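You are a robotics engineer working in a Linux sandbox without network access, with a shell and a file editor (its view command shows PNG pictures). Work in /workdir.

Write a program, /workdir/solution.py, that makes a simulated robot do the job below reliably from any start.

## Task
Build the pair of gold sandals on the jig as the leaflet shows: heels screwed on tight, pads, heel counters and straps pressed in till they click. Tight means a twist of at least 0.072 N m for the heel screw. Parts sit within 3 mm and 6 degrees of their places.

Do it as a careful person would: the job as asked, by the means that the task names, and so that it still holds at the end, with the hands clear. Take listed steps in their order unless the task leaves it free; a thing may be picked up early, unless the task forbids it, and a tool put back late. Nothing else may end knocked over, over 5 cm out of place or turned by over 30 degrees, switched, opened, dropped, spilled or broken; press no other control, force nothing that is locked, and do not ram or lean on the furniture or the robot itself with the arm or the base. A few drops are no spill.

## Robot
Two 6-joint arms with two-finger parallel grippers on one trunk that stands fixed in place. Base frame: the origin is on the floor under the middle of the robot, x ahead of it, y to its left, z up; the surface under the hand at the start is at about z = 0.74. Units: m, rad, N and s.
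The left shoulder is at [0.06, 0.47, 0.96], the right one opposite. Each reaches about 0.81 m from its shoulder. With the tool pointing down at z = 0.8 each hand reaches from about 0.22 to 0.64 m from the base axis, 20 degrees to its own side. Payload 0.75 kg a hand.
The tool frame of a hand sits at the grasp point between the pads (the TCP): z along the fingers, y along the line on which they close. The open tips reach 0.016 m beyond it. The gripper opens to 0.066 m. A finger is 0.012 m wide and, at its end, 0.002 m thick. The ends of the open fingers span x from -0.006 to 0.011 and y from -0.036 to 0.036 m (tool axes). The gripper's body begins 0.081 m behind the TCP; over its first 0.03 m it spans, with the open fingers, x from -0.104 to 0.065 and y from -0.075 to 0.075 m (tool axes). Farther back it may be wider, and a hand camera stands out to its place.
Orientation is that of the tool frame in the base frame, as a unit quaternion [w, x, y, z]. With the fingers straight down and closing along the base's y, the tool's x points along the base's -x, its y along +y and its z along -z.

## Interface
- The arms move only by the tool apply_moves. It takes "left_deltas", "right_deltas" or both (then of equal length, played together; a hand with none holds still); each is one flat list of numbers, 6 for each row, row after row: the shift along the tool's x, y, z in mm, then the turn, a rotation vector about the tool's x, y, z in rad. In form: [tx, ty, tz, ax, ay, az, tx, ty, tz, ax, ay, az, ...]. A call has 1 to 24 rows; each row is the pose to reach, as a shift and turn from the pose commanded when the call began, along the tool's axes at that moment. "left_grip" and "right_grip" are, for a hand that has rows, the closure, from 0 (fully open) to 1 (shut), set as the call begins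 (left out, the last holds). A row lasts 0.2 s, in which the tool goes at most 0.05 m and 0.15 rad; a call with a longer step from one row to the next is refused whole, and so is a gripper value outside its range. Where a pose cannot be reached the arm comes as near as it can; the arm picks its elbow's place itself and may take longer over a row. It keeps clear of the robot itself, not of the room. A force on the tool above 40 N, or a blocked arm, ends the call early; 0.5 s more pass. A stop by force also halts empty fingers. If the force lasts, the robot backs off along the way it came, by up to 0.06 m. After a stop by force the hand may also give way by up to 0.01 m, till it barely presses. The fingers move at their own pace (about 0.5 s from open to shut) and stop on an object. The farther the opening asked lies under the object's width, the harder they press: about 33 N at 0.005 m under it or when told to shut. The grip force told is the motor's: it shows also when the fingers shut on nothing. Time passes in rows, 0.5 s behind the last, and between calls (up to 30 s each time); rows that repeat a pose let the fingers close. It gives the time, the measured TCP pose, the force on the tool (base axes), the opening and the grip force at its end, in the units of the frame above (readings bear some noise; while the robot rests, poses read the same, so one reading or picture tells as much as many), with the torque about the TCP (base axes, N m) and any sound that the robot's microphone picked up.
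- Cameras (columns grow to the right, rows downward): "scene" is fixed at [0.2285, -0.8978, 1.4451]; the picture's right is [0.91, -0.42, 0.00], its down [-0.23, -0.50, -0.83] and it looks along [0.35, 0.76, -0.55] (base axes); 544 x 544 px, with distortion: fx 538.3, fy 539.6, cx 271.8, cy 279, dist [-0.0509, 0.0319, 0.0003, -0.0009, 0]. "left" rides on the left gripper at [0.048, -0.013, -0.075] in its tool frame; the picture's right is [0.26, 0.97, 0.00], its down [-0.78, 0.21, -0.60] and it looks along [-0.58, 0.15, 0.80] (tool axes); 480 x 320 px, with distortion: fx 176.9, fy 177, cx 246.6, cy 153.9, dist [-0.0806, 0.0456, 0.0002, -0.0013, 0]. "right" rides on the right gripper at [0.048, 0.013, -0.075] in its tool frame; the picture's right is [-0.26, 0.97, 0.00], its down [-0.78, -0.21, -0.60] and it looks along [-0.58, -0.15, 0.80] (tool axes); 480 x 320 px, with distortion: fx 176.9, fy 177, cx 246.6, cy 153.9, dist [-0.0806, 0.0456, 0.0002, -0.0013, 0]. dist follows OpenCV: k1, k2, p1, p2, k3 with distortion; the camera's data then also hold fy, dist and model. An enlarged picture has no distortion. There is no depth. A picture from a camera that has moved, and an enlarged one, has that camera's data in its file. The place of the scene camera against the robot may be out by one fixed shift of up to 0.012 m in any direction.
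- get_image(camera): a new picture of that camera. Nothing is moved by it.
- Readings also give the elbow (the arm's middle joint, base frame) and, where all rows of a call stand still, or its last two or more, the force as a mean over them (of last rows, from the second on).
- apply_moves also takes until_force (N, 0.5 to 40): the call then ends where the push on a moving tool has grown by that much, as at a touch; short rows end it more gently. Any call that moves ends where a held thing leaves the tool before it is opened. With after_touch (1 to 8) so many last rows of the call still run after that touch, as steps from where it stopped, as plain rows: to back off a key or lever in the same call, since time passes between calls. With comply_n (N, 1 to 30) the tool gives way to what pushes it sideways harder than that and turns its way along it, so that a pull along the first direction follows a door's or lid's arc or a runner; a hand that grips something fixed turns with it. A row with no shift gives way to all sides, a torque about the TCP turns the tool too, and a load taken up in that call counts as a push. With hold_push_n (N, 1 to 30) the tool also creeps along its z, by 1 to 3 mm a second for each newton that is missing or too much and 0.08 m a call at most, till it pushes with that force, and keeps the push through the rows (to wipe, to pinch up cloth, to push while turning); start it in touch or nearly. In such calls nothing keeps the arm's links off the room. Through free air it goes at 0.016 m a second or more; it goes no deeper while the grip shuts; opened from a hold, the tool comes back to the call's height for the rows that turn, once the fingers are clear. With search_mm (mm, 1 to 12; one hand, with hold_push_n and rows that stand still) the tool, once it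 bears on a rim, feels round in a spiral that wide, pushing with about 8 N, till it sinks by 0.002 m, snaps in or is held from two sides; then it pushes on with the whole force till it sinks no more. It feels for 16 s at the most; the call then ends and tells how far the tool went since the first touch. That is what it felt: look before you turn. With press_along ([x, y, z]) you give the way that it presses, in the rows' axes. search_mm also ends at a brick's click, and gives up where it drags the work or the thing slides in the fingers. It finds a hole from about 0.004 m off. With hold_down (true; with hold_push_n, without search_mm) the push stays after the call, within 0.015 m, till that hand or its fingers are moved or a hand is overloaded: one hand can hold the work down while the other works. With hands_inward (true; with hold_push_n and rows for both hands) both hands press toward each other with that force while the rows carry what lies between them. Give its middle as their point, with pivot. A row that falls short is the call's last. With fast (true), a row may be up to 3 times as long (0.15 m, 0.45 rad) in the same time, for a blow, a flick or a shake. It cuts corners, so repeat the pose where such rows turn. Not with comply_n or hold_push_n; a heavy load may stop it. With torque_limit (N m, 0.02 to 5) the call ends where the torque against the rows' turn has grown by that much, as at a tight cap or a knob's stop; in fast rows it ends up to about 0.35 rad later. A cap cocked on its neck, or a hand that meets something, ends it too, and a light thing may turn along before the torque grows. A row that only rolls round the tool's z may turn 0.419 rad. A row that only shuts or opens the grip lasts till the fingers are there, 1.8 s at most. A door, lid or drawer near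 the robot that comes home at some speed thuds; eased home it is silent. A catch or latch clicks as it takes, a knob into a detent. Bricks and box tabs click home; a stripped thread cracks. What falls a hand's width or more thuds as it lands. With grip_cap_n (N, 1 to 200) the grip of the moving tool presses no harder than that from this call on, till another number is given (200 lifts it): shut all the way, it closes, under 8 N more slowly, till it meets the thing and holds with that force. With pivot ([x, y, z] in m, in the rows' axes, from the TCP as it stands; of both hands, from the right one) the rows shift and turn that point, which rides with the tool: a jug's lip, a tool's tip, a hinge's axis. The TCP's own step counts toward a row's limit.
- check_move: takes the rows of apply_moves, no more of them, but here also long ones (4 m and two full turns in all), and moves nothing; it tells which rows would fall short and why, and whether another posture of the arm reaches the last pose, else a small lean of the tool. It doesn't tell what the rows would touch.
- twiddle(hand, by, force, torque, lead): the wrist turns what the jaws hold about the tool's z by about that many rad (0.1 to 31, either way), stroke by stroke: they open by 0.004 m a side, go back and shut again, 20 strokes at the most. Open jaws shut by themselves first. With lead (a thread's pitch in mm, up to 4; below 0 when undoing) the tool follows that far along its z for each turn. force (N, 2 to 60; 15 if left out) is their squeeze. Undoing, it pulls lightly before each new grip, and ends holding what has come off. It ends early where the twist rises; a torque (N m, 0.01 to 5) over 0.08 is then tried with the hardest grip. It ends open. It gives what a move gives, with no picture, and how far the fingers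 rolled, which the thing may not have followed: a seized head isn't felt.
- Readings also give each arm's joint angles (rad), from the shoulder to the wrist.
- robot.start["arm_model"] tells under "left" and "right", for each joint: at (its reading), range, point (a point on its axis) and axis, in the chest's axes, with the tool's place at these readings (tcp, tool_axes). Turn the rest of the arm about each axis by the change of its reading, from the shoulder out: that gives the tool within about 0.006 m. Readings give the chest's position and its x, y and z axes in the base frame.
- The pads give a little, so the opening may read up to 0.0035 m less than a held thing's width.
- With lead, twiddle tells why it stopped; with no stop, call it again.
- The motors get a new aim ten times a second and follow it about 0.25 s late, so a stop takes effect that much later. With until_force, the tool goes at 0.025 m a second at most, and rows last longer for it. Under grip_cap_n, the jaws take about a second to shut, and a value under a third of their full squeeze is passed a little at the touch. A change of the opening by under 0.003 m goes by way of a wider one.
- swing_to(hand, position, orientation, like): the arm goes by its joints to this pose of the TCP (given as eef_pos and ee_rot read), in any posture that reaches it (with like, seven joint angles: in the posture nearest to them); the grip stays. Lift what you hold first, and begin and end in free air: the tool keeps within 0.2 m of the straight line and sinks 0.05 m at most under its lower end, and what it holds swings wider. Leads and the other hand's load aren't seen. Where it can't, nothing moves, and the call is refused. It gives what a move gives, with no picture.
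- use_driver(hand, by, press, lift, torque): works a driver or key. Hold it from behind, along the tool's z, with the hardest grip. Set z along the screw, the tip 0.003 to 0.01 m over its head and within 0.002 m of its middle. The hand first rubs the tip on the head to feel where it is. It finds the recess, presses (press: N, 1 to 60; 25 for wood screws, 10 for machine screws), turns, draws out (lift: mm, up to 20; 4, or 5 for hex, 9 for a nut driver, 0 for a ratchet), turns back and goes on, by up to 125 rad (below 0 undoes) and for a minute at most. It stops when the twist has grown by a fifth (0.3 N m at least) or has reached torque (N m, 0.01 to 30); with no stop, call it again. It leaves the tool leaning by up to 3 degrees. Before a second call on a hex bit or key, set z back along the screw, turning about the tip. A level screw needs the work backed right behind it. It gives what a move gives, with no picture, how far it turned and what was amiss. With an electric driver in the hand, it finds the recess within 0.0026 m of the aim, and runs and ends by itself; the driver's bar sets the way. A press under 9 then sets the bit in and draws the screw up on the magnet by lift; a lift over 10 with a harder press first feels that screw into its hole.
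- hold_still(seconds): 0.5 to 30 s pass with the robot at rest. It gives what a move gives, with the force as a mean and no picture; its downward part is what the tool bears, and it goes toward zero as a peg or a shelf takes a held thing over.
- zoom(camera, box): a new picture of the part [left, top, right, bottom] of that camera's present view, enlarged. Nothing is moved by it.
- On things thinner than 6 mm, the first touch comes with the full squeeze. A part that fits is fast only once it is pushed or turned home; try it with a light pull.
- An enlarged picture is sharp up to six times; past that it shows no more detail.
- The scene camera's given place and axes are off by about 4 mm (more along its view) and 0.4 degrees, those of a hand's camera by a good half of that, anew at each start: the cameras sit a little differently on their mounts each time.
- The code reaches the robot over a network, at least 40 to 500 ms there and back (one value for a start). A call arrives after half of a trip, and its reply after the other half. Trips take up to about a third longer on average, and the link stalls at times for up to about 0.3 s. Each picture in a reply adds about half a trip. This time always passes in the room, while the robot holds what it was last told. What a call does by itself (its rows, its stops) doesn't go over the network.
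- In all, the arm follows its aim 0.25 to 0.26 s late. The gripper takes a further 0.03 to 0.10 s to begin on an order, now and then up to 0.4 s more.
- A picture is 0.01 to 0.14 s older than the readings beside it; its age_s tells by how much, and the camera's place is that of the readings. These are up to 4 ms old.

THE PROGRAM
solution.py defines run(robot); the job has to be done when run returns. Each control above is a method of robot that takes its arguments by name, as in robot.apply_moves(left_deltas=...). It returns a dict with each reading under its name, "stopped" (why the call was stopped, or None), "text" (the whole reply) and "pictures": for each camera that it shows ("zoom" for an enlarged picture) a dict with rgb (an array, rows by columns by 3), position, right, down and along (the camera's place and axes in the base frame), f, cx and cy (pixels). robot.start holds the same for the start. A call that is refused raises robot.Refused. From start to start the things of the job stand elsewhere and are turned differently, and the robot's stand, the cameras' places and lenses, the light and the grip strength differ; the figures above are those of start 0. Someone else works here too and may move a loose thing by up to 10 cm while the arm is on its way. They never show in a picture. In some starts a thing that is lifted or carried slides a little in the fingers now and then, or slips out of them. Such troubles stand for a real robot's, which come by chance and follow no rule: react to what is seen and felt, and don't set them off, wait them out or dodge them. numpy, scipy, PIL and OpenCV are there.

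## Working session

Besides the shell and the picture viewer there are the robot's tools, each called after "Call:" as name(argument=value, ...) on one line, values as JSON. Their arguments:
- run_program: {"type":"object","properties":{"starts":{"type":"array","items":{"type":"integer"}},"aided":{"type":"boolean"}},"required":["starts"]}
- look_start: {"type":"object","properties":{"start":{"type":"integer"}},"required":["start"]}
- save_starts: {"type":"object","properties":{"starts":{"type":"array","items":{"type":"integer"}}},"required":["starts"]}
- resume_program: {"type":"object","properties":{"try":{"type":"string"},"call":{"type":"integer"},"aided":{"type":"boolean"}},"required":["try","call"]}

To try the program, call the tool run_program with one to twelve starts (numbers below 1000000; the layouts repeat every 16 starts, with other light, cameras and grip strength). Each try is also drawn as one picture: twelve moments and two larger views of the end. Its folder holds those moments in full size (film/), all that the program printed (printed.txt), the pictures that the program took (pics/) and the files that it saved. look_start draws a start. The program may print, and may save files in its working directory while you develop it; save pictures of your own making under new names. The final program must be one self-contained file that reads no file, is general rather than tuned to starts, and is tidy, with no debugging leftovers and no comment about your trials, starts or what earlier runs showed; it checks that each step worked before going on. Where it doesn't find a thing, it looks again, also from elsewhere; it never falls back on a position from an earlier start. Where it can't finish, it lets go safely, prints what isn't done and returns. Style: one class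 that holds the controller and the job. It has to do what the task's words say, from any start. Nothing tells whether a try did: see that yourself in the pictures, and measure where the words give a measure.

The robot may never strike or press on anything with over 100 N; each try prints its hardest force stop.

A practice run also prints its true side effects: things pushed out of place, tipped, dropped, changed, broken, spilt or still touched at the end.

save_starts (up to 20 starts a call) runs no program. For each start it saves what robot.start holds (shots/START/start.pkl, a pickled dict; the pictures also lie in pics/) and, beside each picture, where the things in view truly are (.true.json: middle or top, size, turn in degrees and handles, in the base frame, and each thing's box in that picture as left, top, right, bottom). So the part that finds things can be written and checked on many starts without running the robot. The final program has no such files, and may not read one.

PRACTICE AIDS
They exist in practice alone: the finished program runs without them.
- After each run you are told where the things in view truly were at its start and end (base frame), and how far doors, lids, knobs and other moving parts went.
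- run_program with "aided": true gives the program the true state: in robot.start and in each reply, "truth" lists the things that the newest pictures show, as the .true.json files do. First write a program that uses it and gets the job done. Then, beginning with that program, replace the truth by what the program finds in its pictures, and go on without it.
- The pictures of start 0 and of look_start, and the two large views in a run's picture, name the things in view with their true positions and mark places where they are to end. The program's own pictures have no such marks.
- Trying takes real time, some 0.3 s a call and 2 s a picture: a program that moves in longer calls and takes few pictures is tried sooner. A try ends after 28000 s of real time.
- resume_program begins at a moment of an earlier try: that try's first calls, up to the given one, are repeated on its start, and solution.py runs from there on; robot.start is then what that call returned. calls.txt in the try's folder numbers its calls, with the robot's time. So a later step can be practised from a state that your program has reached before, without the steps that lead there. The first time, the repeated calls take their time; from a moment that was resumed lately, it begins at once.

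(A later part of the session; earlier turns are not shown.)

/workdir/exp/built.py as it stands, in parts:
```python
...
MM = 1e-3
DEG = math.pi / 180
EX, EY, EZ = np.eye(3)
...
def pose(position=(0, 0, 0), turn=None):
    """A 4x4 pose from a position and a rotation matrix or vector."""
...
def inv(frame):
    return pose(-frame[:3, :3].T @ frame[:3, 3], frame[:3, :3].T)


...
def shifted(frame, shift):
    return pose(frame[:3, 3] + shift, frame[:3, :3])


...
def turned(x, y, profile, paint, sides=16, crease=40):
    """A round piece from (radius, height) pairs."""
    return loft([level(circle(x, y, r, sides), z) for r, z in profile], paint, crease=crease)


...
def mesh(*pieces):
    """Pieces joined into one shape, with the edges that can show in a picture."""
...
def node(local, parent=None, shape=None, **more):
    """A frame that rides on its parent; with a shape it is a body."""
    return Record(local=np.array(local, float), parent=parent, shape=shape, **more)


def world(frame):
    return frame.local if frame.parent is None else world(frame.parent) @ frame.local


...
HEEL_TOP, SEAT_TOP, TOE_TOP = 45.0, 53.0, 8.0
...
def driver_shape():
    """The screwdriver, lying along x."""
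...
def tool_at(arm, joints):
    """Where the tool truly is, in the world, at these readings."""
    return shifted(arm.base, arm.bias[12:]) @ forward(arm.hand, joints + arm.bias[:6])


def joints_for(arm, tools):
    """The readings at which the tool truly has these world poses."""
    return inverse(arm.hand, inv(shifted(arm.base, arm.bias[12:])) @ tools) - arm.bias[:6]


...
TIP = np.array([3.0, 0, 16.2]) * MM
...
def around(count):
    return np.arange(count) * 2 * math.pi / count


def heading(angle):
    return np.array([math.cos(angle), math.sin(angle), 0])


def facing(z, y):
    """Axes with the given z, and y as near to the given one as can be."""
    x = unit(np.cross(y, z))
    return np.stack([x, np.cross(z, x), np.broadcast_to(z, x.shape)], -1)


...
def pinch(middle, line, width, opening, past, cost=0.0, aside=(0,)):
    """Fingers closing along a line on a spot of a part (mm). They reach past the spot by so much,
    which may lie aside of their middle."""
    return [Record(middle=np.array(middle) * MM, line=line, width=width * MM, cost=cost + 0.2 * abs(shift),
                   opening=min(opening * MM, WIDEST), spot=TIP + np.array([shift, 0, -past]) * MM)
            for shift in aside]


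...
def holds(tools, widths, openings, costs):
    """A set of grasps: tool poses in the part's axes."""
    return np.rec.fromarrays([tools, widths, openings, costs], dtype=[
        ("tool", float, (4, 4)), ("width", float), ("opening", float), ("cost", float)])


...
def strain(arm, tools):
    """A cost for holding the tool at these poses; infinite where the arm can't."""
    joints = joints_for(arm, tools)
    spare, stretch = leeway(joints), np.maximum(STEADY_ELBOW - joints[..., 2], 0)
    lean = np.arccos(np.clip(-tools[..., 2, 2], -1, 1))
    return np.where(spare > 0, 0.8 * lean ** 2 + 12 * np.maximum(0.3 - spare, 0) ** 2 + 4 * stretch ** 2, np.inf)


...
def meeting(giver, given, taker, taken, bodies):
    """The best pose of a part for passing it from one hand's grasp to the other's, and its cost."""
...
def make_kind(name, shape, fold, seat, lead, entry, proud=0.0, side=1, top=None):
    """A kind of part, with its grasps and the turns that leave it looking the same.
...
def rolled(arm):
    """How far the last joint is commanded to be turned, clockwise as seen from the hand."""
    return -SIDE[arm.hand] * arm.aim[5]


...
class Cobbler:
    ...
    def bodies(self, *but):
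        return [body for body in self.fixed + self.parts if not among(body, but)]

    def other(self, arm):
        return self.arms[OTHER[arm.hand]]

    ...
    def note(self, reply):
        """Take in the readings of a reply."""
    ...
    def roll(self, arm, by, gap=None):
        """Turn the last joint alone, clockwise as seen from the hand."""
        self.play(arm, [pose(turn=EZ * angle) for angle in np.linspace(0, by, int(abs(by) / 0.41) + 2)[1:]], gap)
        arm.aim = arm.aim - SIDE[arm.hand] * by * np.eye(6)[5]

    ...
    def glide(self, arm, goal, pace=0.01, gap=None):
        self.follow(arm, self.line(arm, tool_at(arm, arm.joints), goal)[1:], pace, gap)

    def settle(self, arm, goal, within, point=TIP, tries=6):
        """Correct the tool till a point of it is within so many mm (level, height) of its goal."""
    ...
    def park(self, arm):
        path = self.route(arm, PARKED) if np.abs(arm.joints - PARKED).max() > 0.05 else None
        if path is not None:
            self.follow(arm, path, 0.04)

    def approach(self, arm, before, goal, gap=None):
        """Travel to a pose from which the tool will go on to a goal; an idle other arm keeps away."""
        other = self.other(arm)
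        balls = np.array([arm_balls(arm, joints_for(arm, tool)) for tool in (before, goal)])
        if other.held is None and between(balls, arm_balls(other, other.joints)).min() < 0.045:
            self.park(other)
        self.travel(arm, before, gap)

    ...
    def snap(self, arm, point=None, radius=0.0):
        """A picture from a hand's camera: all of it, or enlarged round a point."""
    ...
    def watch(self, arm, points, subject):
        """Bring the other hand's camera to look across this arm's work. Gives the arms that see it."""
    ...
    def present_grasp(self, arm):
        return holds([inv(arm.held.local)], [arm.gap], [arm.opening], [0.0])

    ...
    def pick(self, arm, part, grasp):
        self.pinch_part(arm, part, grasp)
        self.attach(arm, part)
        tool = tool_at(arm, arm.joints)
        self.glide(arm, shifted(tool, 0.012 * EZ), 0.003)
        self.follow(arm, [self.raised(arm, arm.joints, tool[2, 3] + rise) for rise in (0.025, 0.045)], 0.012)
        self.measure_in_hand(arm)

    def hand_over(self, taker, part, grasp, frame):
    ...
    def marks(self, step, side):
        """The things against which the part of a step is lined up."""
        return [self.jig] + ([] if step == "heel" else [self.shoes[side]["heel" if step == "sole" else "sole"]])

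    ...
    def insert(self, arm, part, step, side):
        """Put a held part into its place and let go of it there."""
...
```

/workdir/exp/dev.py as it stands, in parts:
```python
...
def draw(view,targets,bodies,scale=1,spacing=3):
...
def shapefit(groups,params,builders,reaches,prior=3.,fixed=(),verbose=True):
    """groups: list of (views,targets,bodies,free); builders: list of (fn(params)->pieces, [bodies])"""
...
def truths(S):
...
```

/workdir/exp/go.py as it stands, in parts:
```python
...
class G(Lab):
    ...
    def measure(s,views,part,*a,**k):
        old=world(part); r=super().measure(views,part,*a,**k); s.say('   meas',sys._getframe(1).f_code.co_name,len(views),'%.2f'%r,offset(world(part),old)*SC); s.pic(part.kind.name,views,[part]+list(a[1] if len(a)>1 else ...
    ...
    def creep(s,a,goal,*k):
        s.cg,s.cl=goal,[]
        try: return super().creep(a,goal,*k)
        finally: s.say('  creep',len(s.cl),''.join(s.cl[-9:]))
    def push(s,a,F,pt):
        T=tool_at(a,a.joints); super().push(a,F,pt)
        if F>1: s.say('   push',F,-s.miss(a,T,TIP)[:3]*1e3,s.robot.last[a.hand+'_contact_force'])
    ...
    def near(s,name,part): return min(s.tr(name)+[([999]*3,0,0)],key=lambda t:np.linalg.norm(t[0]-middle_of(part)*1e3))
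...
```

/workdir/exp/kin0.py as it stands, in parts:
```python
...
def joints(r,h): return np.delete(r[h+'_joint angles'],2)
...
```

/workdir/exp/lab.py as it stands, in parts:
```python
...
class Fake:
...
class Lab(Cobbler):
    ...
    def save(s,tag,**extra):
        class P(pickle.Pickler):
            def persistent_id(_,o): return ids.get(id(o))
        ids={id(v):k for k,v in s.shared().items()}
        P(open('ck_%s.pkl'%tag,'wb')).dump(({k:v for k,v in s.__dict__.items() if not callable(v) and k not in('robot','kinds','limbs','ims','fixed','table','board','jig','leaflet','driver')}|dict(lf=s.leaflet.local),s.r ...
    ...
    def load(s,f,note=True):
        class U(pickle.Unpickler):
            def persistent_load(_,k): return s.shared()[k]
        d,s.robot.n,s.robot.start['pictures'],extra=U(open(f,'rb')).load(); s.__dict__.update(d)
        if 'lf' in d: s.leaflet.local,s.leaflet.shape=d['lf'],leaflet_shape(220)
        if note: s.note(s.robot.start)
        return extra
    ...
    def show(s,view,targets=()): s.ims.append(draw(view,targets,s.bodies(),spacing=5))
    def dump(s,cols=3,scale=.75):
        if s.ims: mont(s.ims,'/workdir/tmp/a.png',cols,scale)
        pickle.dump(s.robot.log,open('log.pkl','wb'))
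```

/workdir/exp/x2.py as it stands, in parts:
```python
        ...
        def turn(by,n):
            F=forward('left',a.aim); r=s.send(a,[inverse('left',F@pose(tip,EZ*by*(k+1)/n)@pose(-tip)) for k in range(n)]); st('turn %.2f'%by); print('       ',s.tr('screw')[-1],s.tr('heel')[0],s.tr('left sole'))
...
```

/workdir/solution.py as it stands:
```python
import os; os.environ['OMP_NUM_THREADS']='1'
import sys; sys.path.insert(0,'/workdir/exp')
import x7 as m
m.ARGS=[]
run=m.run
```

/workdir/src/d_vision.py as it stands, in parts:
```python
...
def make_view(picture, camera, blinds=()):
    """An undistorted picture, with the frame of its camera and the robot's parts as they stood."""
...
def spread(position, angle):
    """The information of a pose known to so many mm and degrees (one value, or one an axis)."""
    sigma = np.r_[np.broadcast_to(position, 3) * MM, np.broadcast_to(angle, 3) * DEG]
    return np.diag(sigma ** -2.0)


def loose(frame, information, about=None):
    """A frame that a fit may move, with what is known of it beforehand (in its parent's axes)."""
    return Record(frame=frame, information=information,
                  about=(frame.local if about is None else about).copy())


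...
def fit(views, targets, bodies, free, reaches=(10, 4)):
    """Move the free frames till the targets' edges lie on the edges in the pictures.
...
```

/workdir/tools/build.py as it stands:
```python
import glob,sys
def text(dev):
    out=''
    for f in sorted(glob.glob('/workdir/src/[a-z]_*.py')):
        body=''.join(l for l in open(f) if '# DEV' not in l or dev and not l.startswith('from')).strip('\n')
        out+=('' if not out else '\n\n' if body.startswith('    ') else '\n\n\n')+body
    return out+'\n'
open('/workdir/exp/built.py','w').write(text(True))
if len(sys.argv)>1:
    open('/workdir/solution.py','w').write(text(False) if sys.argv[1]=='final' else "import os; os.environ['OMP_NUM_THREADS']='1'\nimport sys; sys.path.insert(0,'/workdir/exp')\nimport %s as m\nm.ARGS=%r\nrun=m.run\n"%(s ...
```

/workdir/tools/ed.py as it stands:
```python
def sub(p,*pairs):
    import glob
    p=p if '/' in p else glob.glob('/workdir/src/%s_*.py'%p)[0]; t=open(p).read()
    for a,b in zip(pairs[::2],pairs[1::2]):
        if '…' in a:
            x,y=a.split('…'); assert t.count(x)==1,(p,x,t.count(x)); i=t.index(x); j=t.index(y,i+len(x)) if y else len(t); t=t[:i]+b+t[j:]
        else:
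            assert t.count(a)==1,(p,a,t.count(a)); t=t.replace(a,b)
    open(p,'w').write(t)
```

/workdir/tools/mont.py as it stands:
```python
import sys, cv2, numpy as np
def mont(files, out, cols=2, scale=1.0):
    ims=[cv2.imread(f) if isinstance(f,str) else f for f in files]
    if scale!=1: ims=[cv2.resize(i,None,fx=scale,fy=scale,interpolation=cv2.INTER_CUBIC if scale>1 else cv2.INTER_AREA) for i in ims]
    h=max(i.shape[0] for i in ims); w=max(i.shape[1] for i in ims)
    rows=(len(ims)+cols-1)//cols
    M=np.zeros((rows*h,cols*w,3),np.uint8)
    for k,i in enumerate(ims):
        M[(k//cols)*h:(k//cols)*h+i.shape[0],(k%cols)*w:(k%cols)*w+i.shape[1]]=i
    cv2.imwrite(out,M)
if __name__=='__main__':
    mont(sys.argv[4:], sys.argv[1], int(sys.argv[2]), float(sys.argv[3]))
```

Call:
resume_program(try="040_start0", call=589, aided=true)

```text
start 0: the program ran to its end; ended at 861 s after 13 calls; force stops 0; side effects: none; picture: runs/044_start0/film.png
truly, at the start (base frame, m): block heel middle [0.626, 0.349, 0.774], turned 47.0 degrees; left sandal sole middle [0.505, 0.12, 0.775], turned -90.0 degrees; block heel middle [0.478, 0.409, 0.765], turned 120.0 degrees; right sandal sole middle [0.505, -0.24, 0.775], turned -90.0 degrees; heel pad middle [0.365, 0.225, 0.761], turned -90.0 degrees; heel counter middle [0.384, 0.288, 0.77], turned 166.0 degrees; wide strap middle [0.571, 0.42, 0.764], turned 160.0 degrees; bow strap middle [0.667, 0.193, 0.753], turned -148.0 degrees; heel pad middle [0.365, -0.345, 0.761], turned -90.0 degrees; heel counter middle [0.326, -0.271, 0.769], turned 138.0 degrees; wide strap middle [0.589, -0.323, 0.773], turned -94.0 degrees; bow strap middle [0.74, -0.474, 0.747], turned 43.0 degrees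; sandal kit board middle [0.49, -0.06, 0.767], turned -90.0 degrees; sandal jig middle [0.505, -0.06, 0.756], turned -90.0 degrees; cross screwdriver middle [0.49, -0.438, 0.764], turned 0.0 degrees
truly, at the end (base frame, m): block heel middle [0.411, -0.115, 0.782], turned -92.0 degrees; left sandal sole middle [0.504, -0.005, 0.783], turned -90.0 degrees; block heel middle [0.412, -0.005, 0.782], turned -90.0 degrees; right sandal sole middle [0.504, -0.116, 0.783], turned -90.0 degrees; wide strap middle [0.571, 0.42, 0.764], turned 160.0 degrees; bow strap middle [0.667, 0.193, 0.753], turned -148.0 degrees; heel pad middle [0.365, -0.345, 0.761], turned -90.0 degrees; heel counter middle [0.326, -0.271, 0.769], turned 138.0 degrees; wide strap middle [0.589, -0.323, 0.773], turned -94.0 degrees; bow strap middle [0.74, -0.474, 0.747], turned 43.0 degrees; cross screwdriver middle [0.49, -0.438, 0.764], turned 0.0 degrees; sandal jig middle [0.504, -0.06, 0.756], turned -90.0 degrees; sandal kit board middle [0.49, -0.06, 0.767], turned -90.0 degrees; sandal leaflet middle [0.797, -0.054, 0.873], turned -86.0 degrees
602
```

View /workdir/tmp/a.png

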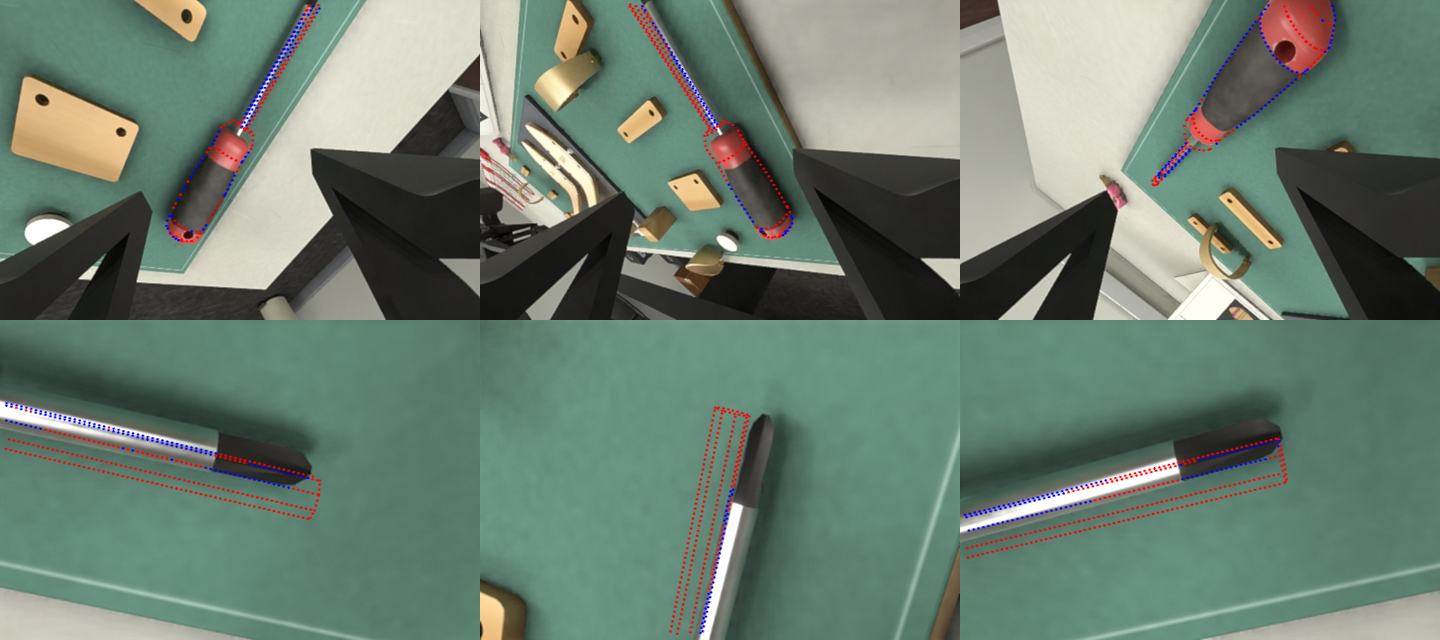

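```bash
cd /workdir; sed -n 45,70p exp/dev.py; sed -n 1,38p src/b_mesh.py; grep -n "COLOURS" -A8 src/d_vision.py | head -30; grep -n "^def fit" -A48 src/d_vision.py
```

```text
                b=slice(n+6*k,n+6*k+6); N[b,b]=f.information; r[b]=f.information@offset(f.about,f.frame.local)
            for t in traces:
                s=edge_errors(t,blur); cols=[];rows=[]
                if id(t.body) in D:
                    a,b=t.body.shape.ends[t.edge].T; d=D[id(t.body)]
                    pl=s.pull@world(t.body)[:3,:3]; rows.append(np.einsum('ni,nij->nj',pl*(1-t.along[:,None]),d[a])+np.einsum('ni,nij->nj',pl*t.along[:,None],d[b])); cols+=list(range(n))
                sg={}
                for fr in lineage(t.body): sg[id(fr)]=[fr,1]
                for fr in lineage(t.view.camera): sg.setdefault(id(fr),[fr,0])[1]-=1
                for i,(fr,g) in sg.items():
                    if g and i in idx: rows.append(g*levers(fr,s.points,s.pull)); cols+=list(range(n+6*idx[i],n+6*idx[i]+6))
                if not rows: continue
                A=np.hstack(rows); w=.5*s.sure*t.trust/s.spread**2
                N[np.ix_(cols,cols)]+=A.T@(A*w[:,None]); r[cols]+=A.T@(w*s.error); ss+=np.sum(s.sure*s.error**2); sw+=s.sure.sum(); sn+=len(w)
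            x=np.linalg.solve(N,r)
            for j,(k,i) in enumerate(keys): params[k].flat[i]+=x[j]
            for k,f in enumerate(free): f.frame.local=nudged(f.frame.local,x[n+6*k:n+6*k+6])
            for t in traces:
                if id(t.body) in D:
                    a,b=t.body.shape.ends[t.edge].T; d=D[id(t.body)]@x[:n]; t.points=t.points+d[a]*(1-t.along[:,None])+d[b]*t.along[:,None]
        if verbose: print('reach',reach,'rms %.3f sure %.3f n %d'%(np.sqrt(ss/sw),sw/sn,sn))
    for fn,bs in builders:
        m=mesh(*fn(params))
        for b in bs: b.shape=m
    return traces
def showp(P):
from a_geom import *  # DEV


# ---------------------------------------------------------------- meshes

(TABLE, MAT, JIG, WHITE, WOOD, CREAM, GOLD, TAN, BRASS, PINK, STEEL, HOLE, BROWN, RED, BLACK,
 ANY) = range(16)


def loft(rings, paint, caps=None, crease=40):
    """A skin of quads over rings of points (mm).

    paint is one colour, or one for each band, or for each band and place round the ring.
    caps gives the colours of the two ends; None leaves an end open.
    """
    rings = np.asarray(rings, float)
    count, size = rings.shape[:2]
    index = np.arange(count * size).reshape(count, size)
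    after = np.roll(index, -1, 1)
    faces = [np.stack([index[:-1], after[:-1], after[1:], index[1:]], -1).reshape(-1, 4)]
    paint = np.asarray(paint)
    paint = np.broadcast_to(paint[:, None] if paint.ndim == 1 else paint, (count - 1, size))
    paints = [paint.ravel()]
    k = np.arange((size - 1) // 2)
    strips = np.stack([k, k + 1, size - 2 - k, size - 1 - k], -1)
    lids = [index[0][strips][:, ::-1], index[-1][strips]]
    points = rings.reshape(-1, 3) * MM
    whole = points[np.vstack(faces + lids)]
    volume = np.sum(whole[:, 0] * np.cross(whole[:, 2] - whole[:, 0], whole[:, 3] - whole[:, 1]))
    for lid, colour in zip(lids, caps or (paint[0, 0], paint[-1, 0])):
        if colour is not None:
            faces.append(lid)
            paints.append(np.full(len(lid), colour))
    faces = np.vstack(faces)
    return Record(points=points, faces=faces[:, ::-1] if volume < -1e-15 else faces,
                  paint=np.concatenate(paints), crease=crease)


7:COLOURS = np.array([
8-    [0.00, 0.00, 0.00, 0.22, 0.07, 0.04],
9-    [-0.55, -0.36, -0.22, 0.25, 0.10, 0.06],
10-    [-0.58, -0.14, 0.06, 0.25, 0.07, 0.04],
11-    [0.25, -0.04, 0.02, 0.30, 0.07, 0.05],
12-    [-0.25, 0.52, -0.06, 0.35, 0.18, 0.06],
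13-    [0.25, 0.24, 0.01, 0.20, 0.10, 0.05],
14-    [-0.30, 0.50, -0.12, 0.40, 0.18, 0.08],
15-    [-0.15, 0.45, -0.02, 0.40, 0.14, 0.06],
--
34:    return ((tone - COLOURS[paint, :3]) / COLOURS[paint, 3:]) ** 2 @ np.ones(3, np.float32)
35-
36-
37-def likeness(tone, paint):
38:    return (1 + misfit(tone, paint) / 5) ** -4 / np.prod(COLOURS[paint, 3:])
39-
40-
41-def make_view(picture, camera, blinds=()):
42-    """An undistorted picture, with the frame of its camera and the robot's parts as they stood."""
43-    rgb = picture["rgb"]
44-    tone = tones(rgb[::4, ::4]).reshape(-1, 3)
45-    grey = tone[(np.abs(tone[:, 1] - 0.05) < 0.22) & (np.abs(tone[:, 2]) < 0.1) & (tone[:, 0] > 4.7)]
46-    white = np.median(grey, 0) if len(grey) > 100 else np.array([5.15, 0.06, -0.02])
--
91:    tone = tones(rgb) - COLOURS[paint, :3]
92-    fair = np.all(np.abs(tone - view.white) < (1.0, 0.22, 0.12), 1) & (rgb.max(1) < 250)
93-    plain = fair & np.isin(paint, (TABLE, MAT, JIG, WHITE, CREAM))
94-    if plain.sum() > 12:
95-        view.white = np.median(tone[plain], 0)
96-
192:def fit(views, targets, bodies, free, reaches=(10, 4)):
193-    """Move the free frames till the targets' edges lie on the edges in the pictures.
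194-
195-    Gives, for each target, the share of its outline that was found and how many points showed,
196-    and for each free frame the covariance that is left.
197-    """
198-    size = 6 * len(free)
199-    for reach in reaches:
200-        traces = [outline(view, body, bodies, 4 if reach < 8 else 6)
201-                  for view in views for body in targets]
202-        traces = [find_edges(trace, reach) for trace in traces if len(trace.points)]
203-        for blur in np.geomspace(reach / 2, max(reach / 7, 0.6), 5):
204-            normal, right = np.zeros((size, size)), np.zeros(size)
205-            for k, item in enumerate(free):
206-                block = slice(6 * k, 6 * k + 6)
207-                normal[block, block] = item.information
208-                right[block] = item.information @ offset(item.about, item.frame.local)
209-            for trace in traces:
210-                seen = edge_errors(trace, blur)
211-                rows = np.zeros((len(seen.error), size))
212-                for k, item in enumerate(free):
213-                    sign = (among(item.frame, lineage(trace.body))
214-                            - among(item.frame, lineage(trace.view.camera)))
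215-                    if sign:
216-                        rows[:, 6 * k:6 * k + 6] = sign * levers(item.frame, seen.points, seen.pull)
217-                weight = 0.5 * seen.sure * trace.trust / seen.spread ** 2
218-                normal += rows.T @ (rows * weight[:, None])
219-                right += rows.T @ (weight * seen.error)
220-            for item, step in zip(free, np.linalg.solve(normal, right).reshape(-1, 6)):
221-                item.frame.local = nudged(item.frame.local, step)
222-    found, shown = np.zeros((2, len(targets)))
223-    for trace in traces:
224-        k = next(k for k, body in enumerate(targets) if body is trace.body)
225-        found[k] += np.sum(np.minimum(edge_errors(trace, 0.8).sure / 0.7, 1) * trace.trust)
226-        shown[k] += trace.trust.sum()
227-    covariance = np.linalg.inv(normal)
228-    return Record(share=found / np.maximum(shown, 1), shown=shown, found=found, traces=traces,
229-                  covariance=[covariance[k:k + 6, k:k + 6] for k in range(0, size, 6)])
230-
231-
232-def paint_maps(view, paints, blur):
233-    """For each paint, how likely each pixel shows it."""
234-    tone = tones(view.smooth) - view.white
235-    tone[view.smooth.min(2) > 235] = 0
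236-    odds = {p: likeness(tone, p) for p in (TABLE, MAT, JIG, WHITE, WOOD, CREAM, GOLD, BLACK, ANY)}
237-    total = sum(odds.values())
238-    return [cv2.GaussianBlur((odds[p] / total).astype(np.float32), (0, 0), blur) for p in paints]
239-
240-
```

```bash
cd /workdir; sed -n 15,24p src/d_vision.py; sed -n 97,191p src/d_vision.py; cat > exp/fitdrv.py <<'EOF'
from lab import *
s=Lab(Fake(0)); V=pickle.load(open('/workdir/tmp/driver_views.pkl','rb'))
for v in V:
    w=make_view(dict(rgb=v.rgb,f=v.f,cx=0,cy=0),v.camera); v.smooth=w.smooth
P=dict(r=[1,3,3,3,9,12,13,12,12.8,15.5,16,15,13.5,8],z=[0,4.2,15.5,100,101,105,113,122,124,155,184,186,196,203])
def fn(P): return [turned(0,0,list(zip(P['r'],P['z'])),[BLACK,BLACK,STEEL]+[RED]*4+[BLACK]*4+[RED]*2,16,70)]
d=node(pose((.102,-.378,.017),-EY*87*DEG),shape=mesh(*fn(P)))
B=[s.table,s.board,s.jig,d]
free=[loose(d,spread(5,5))]+[loose(v.camera,spread(.5,.1)) for v in V]
r=fit(V[3:],[d],B,free,(24,14,8)); r=fit(V,[d,s.board],B,free,(14,8,4)); print(r.share,d.local.round(4))
shapefit([(V,[d,s.board],B,free)],P,[(fn,[d])],(10,8,6,4,4),prior=1.5); np.set_printoptions(precision=4); print(P['r'].round(1),P['z'].round(1),d.local)
mont([cv2.resize(draw(v,[d],B,spacing=5),(480,320)) for v in V],'/workdir/tmp/a.png',3,1)
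EOF
python exp/fitdrv.py
```

```text
    [-0.15, 0.45, -0.02, 0.40, 0.14, 0.06],
    [-0.40, 0.90, -0.22, 0.50, 0.35, 0.12],
    [-0.25, 0.35, 0.55, 0.40, 0.16, 0.20],
    [-0.40, -0.08, 0.00, 0.60, 0.14, 0.09],
    [-1.20, 0.30, -0.03, 0.50, 0.35, 0.12],
    [-0.90, 0.55, -0.10, 0.40, 0.25, 0.10],
    [-0.55, 0.90, 0.50, 0.40, 0.25, 0.18],
    [-1.70, -0.05, 0.02, 0.45, 0.14, 0.08],
    [-0.60, 0.00, 0.00, 1.50, 0.90, 0.60]], np.float32)


def outline(view, body, bodies, spacing):
    """Points along the edges of a body that should show, with the paint on either side."""
    shape, frame = body.shape, world(body)
    eye = world(view.camera)[:3, 3]
    facing = (shape.normals @ apply(inv(frame), eye) > shape.planes)[shape.pair]
    rim = facing[:, 0] != facing[:, 1]
    edges = np.flatnonzero(rim | (shape.sharp & facing[:, 0]))
    a, b = apply(frame, shape.points)[shape.ends[edges].T]
    cuts = np.ceil(np.linalg.norm(b - a, axis=1) / 0.01 + 1e-9).astype(int)
    edge = np.repeat(np.arange(len(edges)), cuts)
    share = 1 / cuts[edge]
    begin = (np.arange(len(edge)) - (np.cumsum(cuts) - cuts)[edge]) * share
    (p, q), depth = project(view, a[edge] + (b - a)[edge] * np.array([begin, begin + share])[..., None])
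    shown = (depth.min(0) > 0.02) & (framed(view, p) | framed(view, q))
    length = np.linalg.norm(q - p, axis=1) * shown
    marks = np.arange(spacing / 2, length.sum(), max(spacing, length.sum() / 500))
    k = np.searchsorted(np.cumsum(length), marks)
    along = begin[k] + share[k] * (1 - (np.cumsum(length)[k] - marks) / length[k])
    points = a[edge[k]] + (b - a)[edge[k]] * along[:, None]
    pixels, depth = project(view, points)
    normals = unit(q - p)[k] @ [[0, 1], [-1, 0]]
    probes = pixels + np.array([0, -2.2, 2.2])[:, None, None] * normals
    reach, paint, _ = (v.reshape(3, -1) for v in cast(*sight(view, probes), bodies + view.blinds))
    distance = np.linalg.norm(points - eye, axis=1)
    keep = (framed(view, pixels, 4) & (reach[0] > distance - 0.6 * MM)
            & (reach[1:].min(0) > distance - 0.012 - 12 * depth / view.f))
    return Record(view=view, body=body, points=apply(inv(frame), points[keep]), pixels=pixels[keep],
                  normals=normals[keep], paint=paint[1:, keep], scale=view.f / depth[keep],
                  edge=edges[edge[k]][keep], along=along[keep])


def find_edges(trace, reach, choices=4):
    """Search across each outline point for steps in colour that could be that edge."""
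    view = trace.view
    steps = np.arange(-reach - 3, reach + 4)
    line = trace.pixels[:, None] + steps[:, None] * trace.normals[:, None]
    tangent = (trace.normals @ [[0, 1], [-1, 0]])[:, None]
    rgb = sum(lookup(view.smooth, line + k * tangent) for k in (-1.2, 0, 1.2)) / 3
    change = rgb[:, 2:] - rgb[:, :-2]
    grey = change.mean(2, keepdims=True)
    slope = np.sqrt(grey[..., 0] ** 2 + 1.5 * np.sum((change - grey) ** 2, 2))
    before, here, after = slope[:, 1:-3], slope[:, 2:-2], slope[:, 3:-1]
    tone = tones(rgb) - view.white
    burnt = rgb.max(2) > 248
    fits = []
    for part, paint in zip((slice(0, -6), slice(6, None)), trace.paint):
        wrong = misfit(tone[:, part], paint[:, None])
        bright = (COLOURS[paint, 0] > -0.45)[:, None]
        fits.append(np.where(burnt[:, part] & bright, np.minimum(wrong, 8), wrong))
    plausible = 1 / (1 + (fits[0] / 14) ** 2) / (1 + (fits[1] / 14) ** 2)
    weight = here ** 2 / (here ** 2 + 12 ** 2) * plausible
    weight *= (here >= before) & (here > after) & (here > 3.5) & framed(view, line[:, 3:-3], 2)
    place = steps[3:-3] + 0.5 * (after - before) / np.maximum(2 * here - before - after, 1e-3)
    best = np.argsort(-weight, 1)[:, :choices]
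    trace.weight = np.take_along_axis(weight, best, 1)
    trace.found = np.where(trace.weight > 0, np.take_along_axis(place, best, 1), 0)
    trace.trust = np.where(trace.paint[0] == trace.paint[1], 0.4, 1.0)
    return trace


def edge_errors(trace, blur):
    """How far each outline point is from its likely edge (pixels), how sure that is, and the
    change of that distance with the point's place."""
    view = trace.view
    points = apply(world(trace.body), trace.points)
    pixels, depth = project(view, points)
    gaps = trace.found - np.sum((pixels - trace.pixels) * trace.normals, 1)[:, None]
    spread = np.hypot(blur, 0.2 * MM * trace.scale)
    votes = trace.weight * np.exp(-0.5 * (gaps / spread[:, None]) ** 2)
    total = votes.sum(1)
    error = np.sum(votes * gaps, 1) / (total + 1e-12)
    slant = np.sum((pixels - view.centre) * trace.normals, 1) / view.f
    pull = np.c_[trace.normals, -slant] * (view.f / depth)[:, None] @ world(view.camera)[:3, :3].T
    return Record(points=points, error=error, sure=total / (total + 0.15), spread=spread, pull=pull)


def spread(position, angle):
    """The information of a pose known to so many mm and degrees (one value, or one an axis)."""
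    sigma = np.r_[np.broadcast_to(position, 3) * MM, np.broadcast_to(angle, 3) * DEG]
    return np.diag(sigma ** -2.0)


def loose(frame, information, about=None):
    """A frame that a fit may move, with what is known of it beforehand (in its parent's axes)."""
    return Record(frame=frame, information=information,
                  about=(frame.local if about is None else about).copy())


def levers(frame, points, pull):
    """How distances along pull change when a frame is nudged in its parent's axes."""
    axes = np.eye(3) if frame.parent is None else world(frame.parent)[:3, :3]
    return np.c_[pull @ axes, np.cross(points - world(frame)[:3, 3], pull) @ axes]


[0.73 0.77] [[ 0.06 -0.   -1.    0.1 ]
 [ 0.15  0.99  0.01 -0.38]
 [ 0.99 -0.15  0.06  0.01]
 [ 0.    0.    0.    1.  ]]
reach 10 rms 0.783 sure 0.683 n 2333
reach 8 rms 0.692 sure 0.670 n 2361
reach 6 rms 0.592 sure 0.654 n 2352
reach 4 rms 0.511 sure 0.638 n 2352
reach 4 rms 0.508 sure 0.632 n 2353
[ 0.9  2.5  3.1  2.7 10.2 12.9 12.9 12.1 12.9 16.4 16.1 16.4 15.8  9.3] [ -1.4   1.   14.5 101.4 102.5 105.7 112.9 125.  124.  153.4 184.1 186.7 196.4 202.5] [[ 0.0606  0.0026 -0.9982  0.1003]
 [ 0.0668  0.9977  0.0066 -0.379 ]
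 [ 0.9959 -0.0671  0.0603  0.0148]
 [ 0.      0.      0.      1.    ]]
```

View /workdir/tmp/a.png

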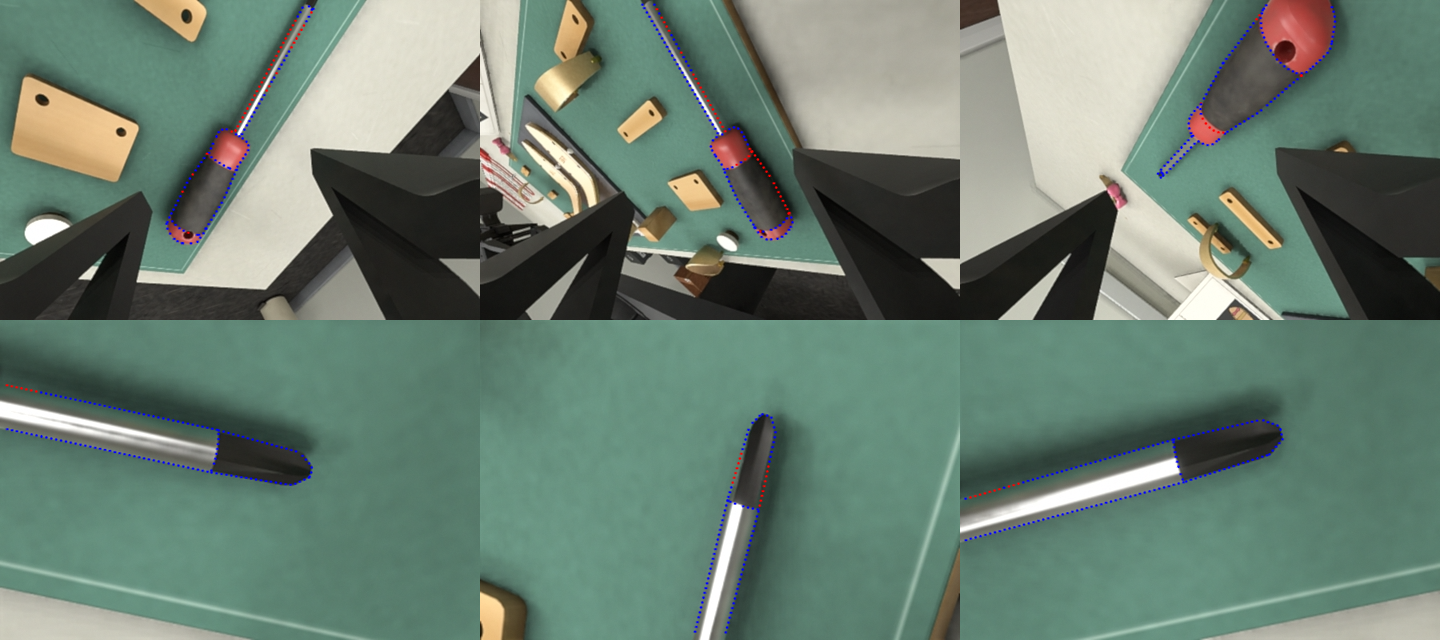

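```bash
cd /workdir; cat > /tmp/e.py <<'EOF'
import sys; sys.path.insert(0,'/workdir/tools')
from ed import sub
sub('c','def driver_shape():…\n\nLEAFLET_LEAN','''def driver_shape():
    """The screwdriver, from its tip."""
    profile = ((0.9, 0), (2.8, 3), (3, 16), (3, 102.5), (10.2, 104), (12.9, 107), (12.5, 125.5), (16.4, 155),
               (16.3, 187), (15.8, 198), (9.3, 204))
    return mesh(turned(0, 0, profile, [BLACK, BLACK, STEEL, RED, RED, RED, BLACK, BLACK, RED, RED], 16, 70))
''')
sub('j','node(pose((0, -0.378, 0.024)), shape=driver_shape())','node(pose((0.102, -0.378, 0.015), -86.5 * DEG * EY), shape=driver_shape())')
sub('f','''    elif kind == "pad":
''','''    elif kind == "driver":
        found += pinch(152 * EZ, EY, 32, 56, 8)
    elif kind == "pad":
''')
EOF
python /tmp/e.py
cat > exp/x7.py <<'EOF'
from go import *
def run(robot):
    s=G(robot); s.B=truths(13)[0]; s.load('/workdir/runs/043_start13/ck_649.pkl')
    k=make_kind('driver',driver_shape(),24,(0,0,SEAT_TOP+1),(0,0,0),3)
    d=node(s.driver.local,shape=k.shape,kind=k,fast=False,in_doubt=False,missed=[]); s.driver.local=pose((0,-3,0)); s.parts.append(d)
    L,R=s.arms['left'],s.arms['right']
    def g(z,turn,w,past=8): return holds([pose(z*MM*EZ-turn@(TIP-past*MM*EZ),turn)],[w*MM],[.056],[0.])
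    A=g(135,facing(-EX,EY),28); Bg=holds([pose(178*MM*EZ,facing(-EZ,EY))],[.032],[.056],[0.]); B2=holds([pose(178*MM*EZ,facing(-EZ,-EY))],[.032],[.056],[0.])
    s.park(L); s.pick(R,d,A)
    m=[meeting(R,s.present_grasp(R),L,b,s.bodies(d))+(b,) for b in (Bg,B2)]; c,f,b=min(m,key=lambda t:t[0]); print(c,f)
    best=(9e9,)
    for az in around(24):
      for b in (Bg,B2):
        for x in (-.08,0):
          f=pose((x,-.03,.2),facing(heading(az),np.cross(heading(az),EZ)))@pose(-.15*EZ)
          c=strain(R,f@inv(d.local))+strain(L,f@b.tool[0])+strain(L,f@b.tool[0]@pose(-.05*EZ))
          for pit in (.3,.6,.8):
            f2=f@pose(.15*EZ,EY*pit)@pose(-.15*EZ)
            c=strain(R,f2@inv(d.local))+strain(L,f2@b.tool[0])+strain(L,f2@b.tool[0]@pose(-.05*EZ))
            if c<best[0]: best=(c,f2,b)
    print(best[0],best[1]); s.hand_over(L,d,best[2],best[1]); print(d.local*1e3)
    s.save('end'); print(s.robot.n)
EOF
python tools/build.py x7
```

```text
(no output)
```

Call:
resume_program(try="043_start13", call=649, aided=true)

```text
start 13: the program ran to its end; ended at 1071 s after 24 calls; force stops 0; side effects: sd driver is still touched; picture: runs/045_start13/film.png
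truly, at the start (base frame, m): block heel middle [0.677, 0.341, 0.765], turned 48.0 degrees; left sandal sole middle [0.455, 0.17, 0.775], turned -90.0 degrees; block heel middle [0.641, 0.478, 0.765], turned -146.0 degrees; right sandal sole middle [0.455, -0.19, 0.775], turned -90.0 degrees; heel screw middle [0.384, 0.227, 0.758], turned 52.0 degrees; heel pad middle [0.315, 0.275, 0.761], turned -90.0 degrees; heel counter middle [0.449, 0.361, 0.77], turned 114.0 degrees; wide strap middle [0.359, 0.467, 0.764], turned -139.0 degrees; bow strap middle [0.635, 0.261, 0.76], turned -111.0 degrees; heel screw middle [0.29, 0.325, 0.758], turned -150.0 degrees; heel pad middle [0.315, -0.295, 0.761], turned -90.0 degrees; heel counter middle [0.39, -0.295, 0.775], turned -90.0 degrees; wide strap middle [0.48, -0.295, 0.775], turned -90.0 degrees; bow strap middle [0.632, -0.328, 0.76], turned -110.0 degrees; sandal jig middle [0.455, -0.01, 0.756], turned -90.0 degrees; sandal kit board middle [0.44, -0.01, 0.767], turned -90.0 degrees
truly, at the end (base frame, m): block heel middle [0.362, -0.065, 0.782], turned -89.0 degrees; left sandal sole middle [0.455, 0.046, 0.783], turned -90.0 degrees; block heel middle [0.362, 0.046, 0.782], turned -88.0 degrees; right sandal sole middle [0.455, -0.065, 0.783], turned -91.0 degrees; heel screw middle [0.364, -0.065, 0.804], turned -49.0 degrees; heel pad middle [0.315, 0.275, 0.761], turned -90.0 degrees; heel counter middle [0.449, 0.361, 0.77], turned 114.0 degrees; wide strap middle [0.359, 0.467, 0.764], turned -139.0 degrees; bow strap middle [0.635, 0.261, 0.76], turned -111.0 degrees; heel screw middle [0.364, 0.046, 0.809], turned -177.0 degrees; heel pad middle [0.315, -0.295, 0.761], turned -90.0 degrees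; heel counter middle [0.39, -0.295, 0.775], turned -90.0 degrees; wide strap middle [0.48, -0.295, 0.775], turned -90.0 degrees; bow strap middle [0.632, -0.328, 0.76], turned -110.0 degrees; cross screwdriver middle [0.458, -0.072, 0.907], turned -59.0 degrees; sandal jig middle [0.455, -0.01, 0.756], turned -90.0 degrees
#653 t1028    meas close_in 1 0.90 [-0.8 -0.3 -0.  -0.4 -0.5 -0.2]
#657 t1037   pinch right driver gap 29.5 of 28.0 33.2 [ 0.1  0.  -0.6]
#660 t1041    meas measure_in_hand 1 0.88 [-0.2  0.9 -0.2 -4.6  0.1  0.5]
0.7271985901465271 [[ 0.5  0.8 -0.3 -0.1]
 [-0.6  0.6  0.5 -0.1]
 [ 0.6 -0.1  0.8  0.1]
 [ 0.   0.   0.   1. ]]
1.46601450764265 [[ 0.4  0.9 -0.3  0.1]
 [-0.6  0.5  0.6 -0.1]
 [ 0.7  0.   0.7  0.1]
 [ 0.   0.   0.   1. ]]
#662 t1047    meas measure_in_hand 1 0.90 [-0.1  0.7 -0.8  0.5  0.  -0.1]
#664 t1052    meas close_in 1 0.77 [ 0.6  0.5  0.7  0.1 -0.2 -0.1]
#668 t1060   pinch left driver gap 31.5 of 32.0 33.2 [-0.2  0.2  0. ]
#673 t1071    meas measure_in_hand 1 0.75 [ 0.2  0.6  0.   0.2 -0.1  0.1]
[[-1000.     -4.4    -0.7     0.2]
 [   -4.4   999.9   -11.7     1.6]
 [    0.8   -11.7  -999.9   177.5]
 [    0.      0.      0.   1000. ]]
673
```

```bash
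cd /workdir; tail -2 runs/045_start13/calls.txt | cut -c1-150; cat > exp/x7.py <<'EOF'
from go import *
def run(robot):
    s=G(robot); s.B=truths(13)[0]; s.load('/workdir/runs/045_start13/ck_end.pkl'); s.driver.local=pose((0,-3,0))
    a=s.arms['left']; d=a.held; sc=s.shoes['left']['screw']
    def top(): return world(sc)[:3,3]+4*MM*EZ
    def tool(h):
        T=np.array([pose(top()+h*EZ,EZ*t)@inv(d.local) for t in around(360)]); return T[np.argmin(abs(joints_for(a,T)[:,5]-a.joints[5]))]
    s.approach(a,tool(.02),tool(0)); a.spinning=True; s.roll(a,-STROKE-rolled(a)); s.glide(a,tool(.008)); print(a.joints)
    arms=s.watch(a,top()+np.outer((0,.01),EZ),sc)
    for k in range(2):
        V=[s.snap(b,top()+.015*EZ,.035) for b in arms]
        s.measure(V,sc,((1,1,1),1),s.marks('screw','left')); s.measure(V,d,(1.5,.5),s.marks('screw','left'))
        for v in V: s.show(v,[d,sc])
        if k==0: s.roll(a,1.57); s.glide(a,tool(.008))
    s.roll(a,-1.57); s.glide(a,tool(.008))
    s.creep(a,tool(0),d.local[:3,3],0,-.006); s.push(a,5,top()); s.show(s.snap(arms[1],top(),.02),[]); s.dump(3,.8); s.save('in'); print('in',s.robot.n)
    for k in range(18):
        s.roll(a,.3); print('%.0f %.0f %.3f %.1f'%((k+1)*.3/DEG,s.near('screw',sc)[1],a.twist,(world(d)[2,3]-top()[2])*1e3),s.near('heel',sc)[1:],end=' | ')
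    s.save('end'); print(s.robot.n)
EOF
```

```text
672 1070.9 s apply_moves
673 1071.1 s zoom
```

Call:
resume_program(try="045_start13", call=673, aided=true)

```text
start 13: the program ran to its end; ended at 1125 s after 40 calls; force stops 0; side effects: sd driver is still touched; picture: runs/046_start13/film.png
truly, at the start (base frame, m): block heel middle [0.677, 0.341, 0.765], turned 48.0 degrees; left sandal sole middle [0.455, 0.17, 0.775], turned -90.0 degrees; block heel middle [0.641, 0.478, 0.765], turned -146.0 degrees; right sandal sole middle [0.455, -0.19, 0.775], turned -90.0 degrees; heel screw middle [0.384, 0.227, 0.758], turned 52.0 degrees; heel pad middle [0.315, 0.275, 0.761], turned -90.0 degrees; heel counter middle [0.449, 0.361, 0.77], turned 114.0 degrees; wide strap middle [0.359, 0.467, 0.764], turned -139.0 degrees; bow strap middle [0.635, 0.261, 0.76], turned -111.0 degrees; heel screw middle [0.29, 0.325, 0.758], turned -150.0 degrees; heel pad middle [0.315, -0.295, 0.761], turned -90.0 degrees; heel counter middle [0.39, -0.295, 0.775], turned -90.0 degrees; wide strap middle [0.48, -0.295, 0.775], turned -90.0 degrees; bow strap middle [0.632, -0.328, 0.76], turned -110.0 degrees; sandal jig middle [0.455, -0.01, 0.756], turned -90.0 degrees; sandal kit board middle [0.44, -0.01, 0.767], turned -90.0 degrees
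truly, at the end (base frame, m): block heel middle [0.362, -0.065, 0.782], turned -89.0 degrees; left sandal sole middle [0.455, 0.046, 0.783], turned -90.0 degrees; block heel middle [0.362, 0.046, 0.782], turned -88.0 degrees; right sandal sole middle [0.455, -0.065, 0.783], turned -91.0 degrees; heel screw middle [0.364, -0.065, 0.804], turned -49.0 degrees; heel pad middle [0.315, 0.275, 0.761], turned -90.0 degrees; heel counter middle [0.449, 0.361, 0.77], turned 114.0 degrees; wide strap middle [0.359, 0.467, 0.764], turned -139.0 degrees; bow strap middle [0.635, 0.261, 0.76], turned -111.0 degrees; heel screw middle [0.364, 0.046, 0.809], turned -177.0 degrees; heel pad middle [0.315, -0.295, 0.761], turned -90.0 degrees; heel counter middle [0.39, -0.295, 0.775], turned -90.0 degrees; wide strap middle [0.48, -0.295, 0.775], turned -90.0 degrees; bow strap middle [0.632, -0.328, 0.76], turned -110.0 degrees; cross screwdriver middle [0.354, 0.05, 0.917], turned 129.0 degrees; sandal kit board middle [0.44, -0.01, 0.767], turned -90.0 degrees
[0.9 0.6 0.9 0.1 1.7 2.7]
#679 t1090    meas run 2 0.75 [-0.2 -0.2  0.2 -0.1 -0.1 -0. ]
#679 t1090    meas run 2 0.69 [-1.6 -2.4 -0.7 -1.   0.3  0.1]
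#683 t1094    meas run 2 0.76 [ 0.5  0.2  0.1 -0.1 -0.   0.1]
#683 t1094    meas run 2 0.70 [-0.5 -2.3 -1.3 -0.2  0.2  0. ]
#693 t1106   creep 7 (-1.4 2.2 8.6|0)(0.9 0.1 8.6|2)(1.0 -0.9 6.2|2)(1.1 -1.2 6.2|1)(1.0 -1.1 6.2|0)(1.0 -1.2 6.1|0)(-1.5 0.6 6.9|-4)
#694 t1107    push 5 [-2.1  0.4 -6.9] [-4.3, 5.6, -1.8]
in 695
17 -177 0.022 -1.3 (-88.0, 0) | 34 -177 0.024 -1.3 (-88.0, 0) | 52 -177 0.003 -1.6 (-88.0, 0) | 69 -177 0.024 -1.6 (-88.0, 0) | 86 -177 0.006 -2.3 (-88.0, 0) | 103 -177 -0.002 -2.3 (-88.0, 0) | 120 -177 0.011 -2.4 (-88.0, 0) | 138 -177 0.008 -2.5 (-88.0, 0) | 155 -177 -0.016 -2.1 (-88.0, 0) | 172 -177 0.017 -3.6 (-88.0, 0) | 189 -177 0.037 -2.9 (-88.0, 0) | 206 -177 -0.037 -3.1 (-88.0, 0) | 223 -177 -0.005 -3.3 (-88.0, 0) | 241 -177 -0.011 -3.4 (-88.0, 0) | 258 -177 -0.034 -3.5 (-88.0, 0) | 275 -177 -0.034 -3.6 (-88.0, 0) | 292 -177 -0.006 -3.6 (-88.0, 0) | 309 -177 -0.030 -3.7 (-88.0, 0) | 713
```

View /workdir/tmp/a.png

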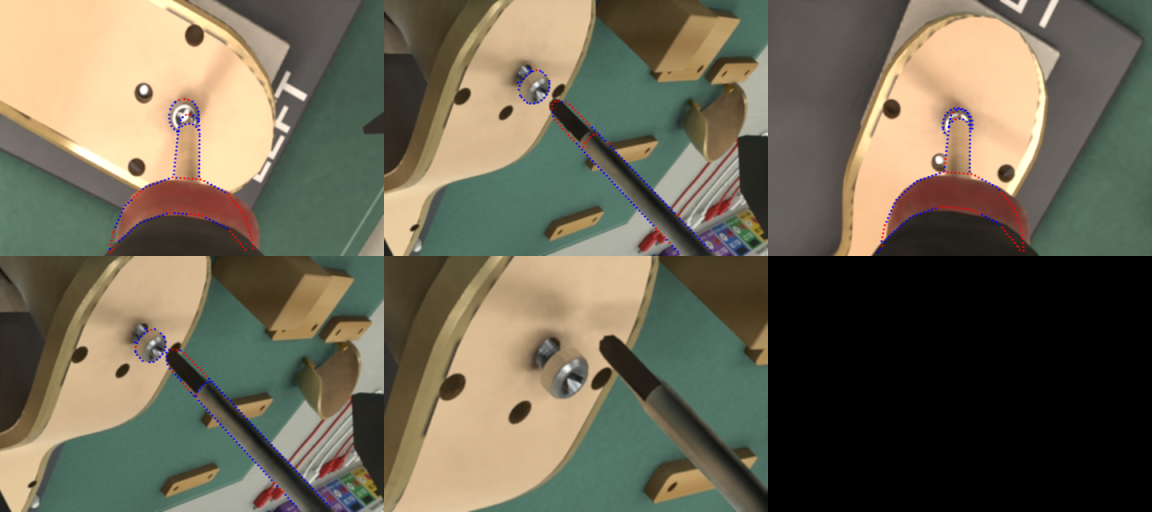

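```bash
cd /workdir; cat > exp/x7.py <<'EOF'
from go import *
def run(robot):
    s=G(robot); s.B=truths(13)[0]; s.load('/workdir/runs/046_start13/ck_in.pkl'); s.driver.local=pose((0,-3,0))
    a=s.arms['left']; d=a.held; sc=s.shoes['left']['screw']; arms=[a,s.other(a)]
    def top(): return world(sc)[:3,3]+4*MM*EZ
    def tool(h):
        T=np.array([pose(top()+h*EZ,EZ*t)@inv(d.local) for t in around(360)]); return T[np.argmin(abs(joints_for(a,T)[:,5]-a.joints[5]))]
    s.glide(a,shifted(tool_at(a,a.joints),.012*EZ)); s.roll(a,1.5); s.glide(a,tool(.008))
    for k in range(2):
        V=[s.snap(b,top()+.015*EZ,.035) for b in arms]
        s.measure(V,d,(1.5,.5),s.marks('screw','left')); s.settle(a,tool(.005),(.7,1.5),d.local[:3,3])
    s.show(s.snap(arms[1],top(),.02),[])
    r=s.note(s.robot.use_driver(hand='left',by=30,press=6,lift=4,torque=.2)); print(s.near('screw',sc),s.near('heel',sc),a.joints,world(d)[:3,3]*1e3)
    s.show(s.snap(arms[1],top(),.02),[]); s.dump(2,.8)
    s.save('end'); print(s.robot.n)
EOF
```

```text
(no output)
```

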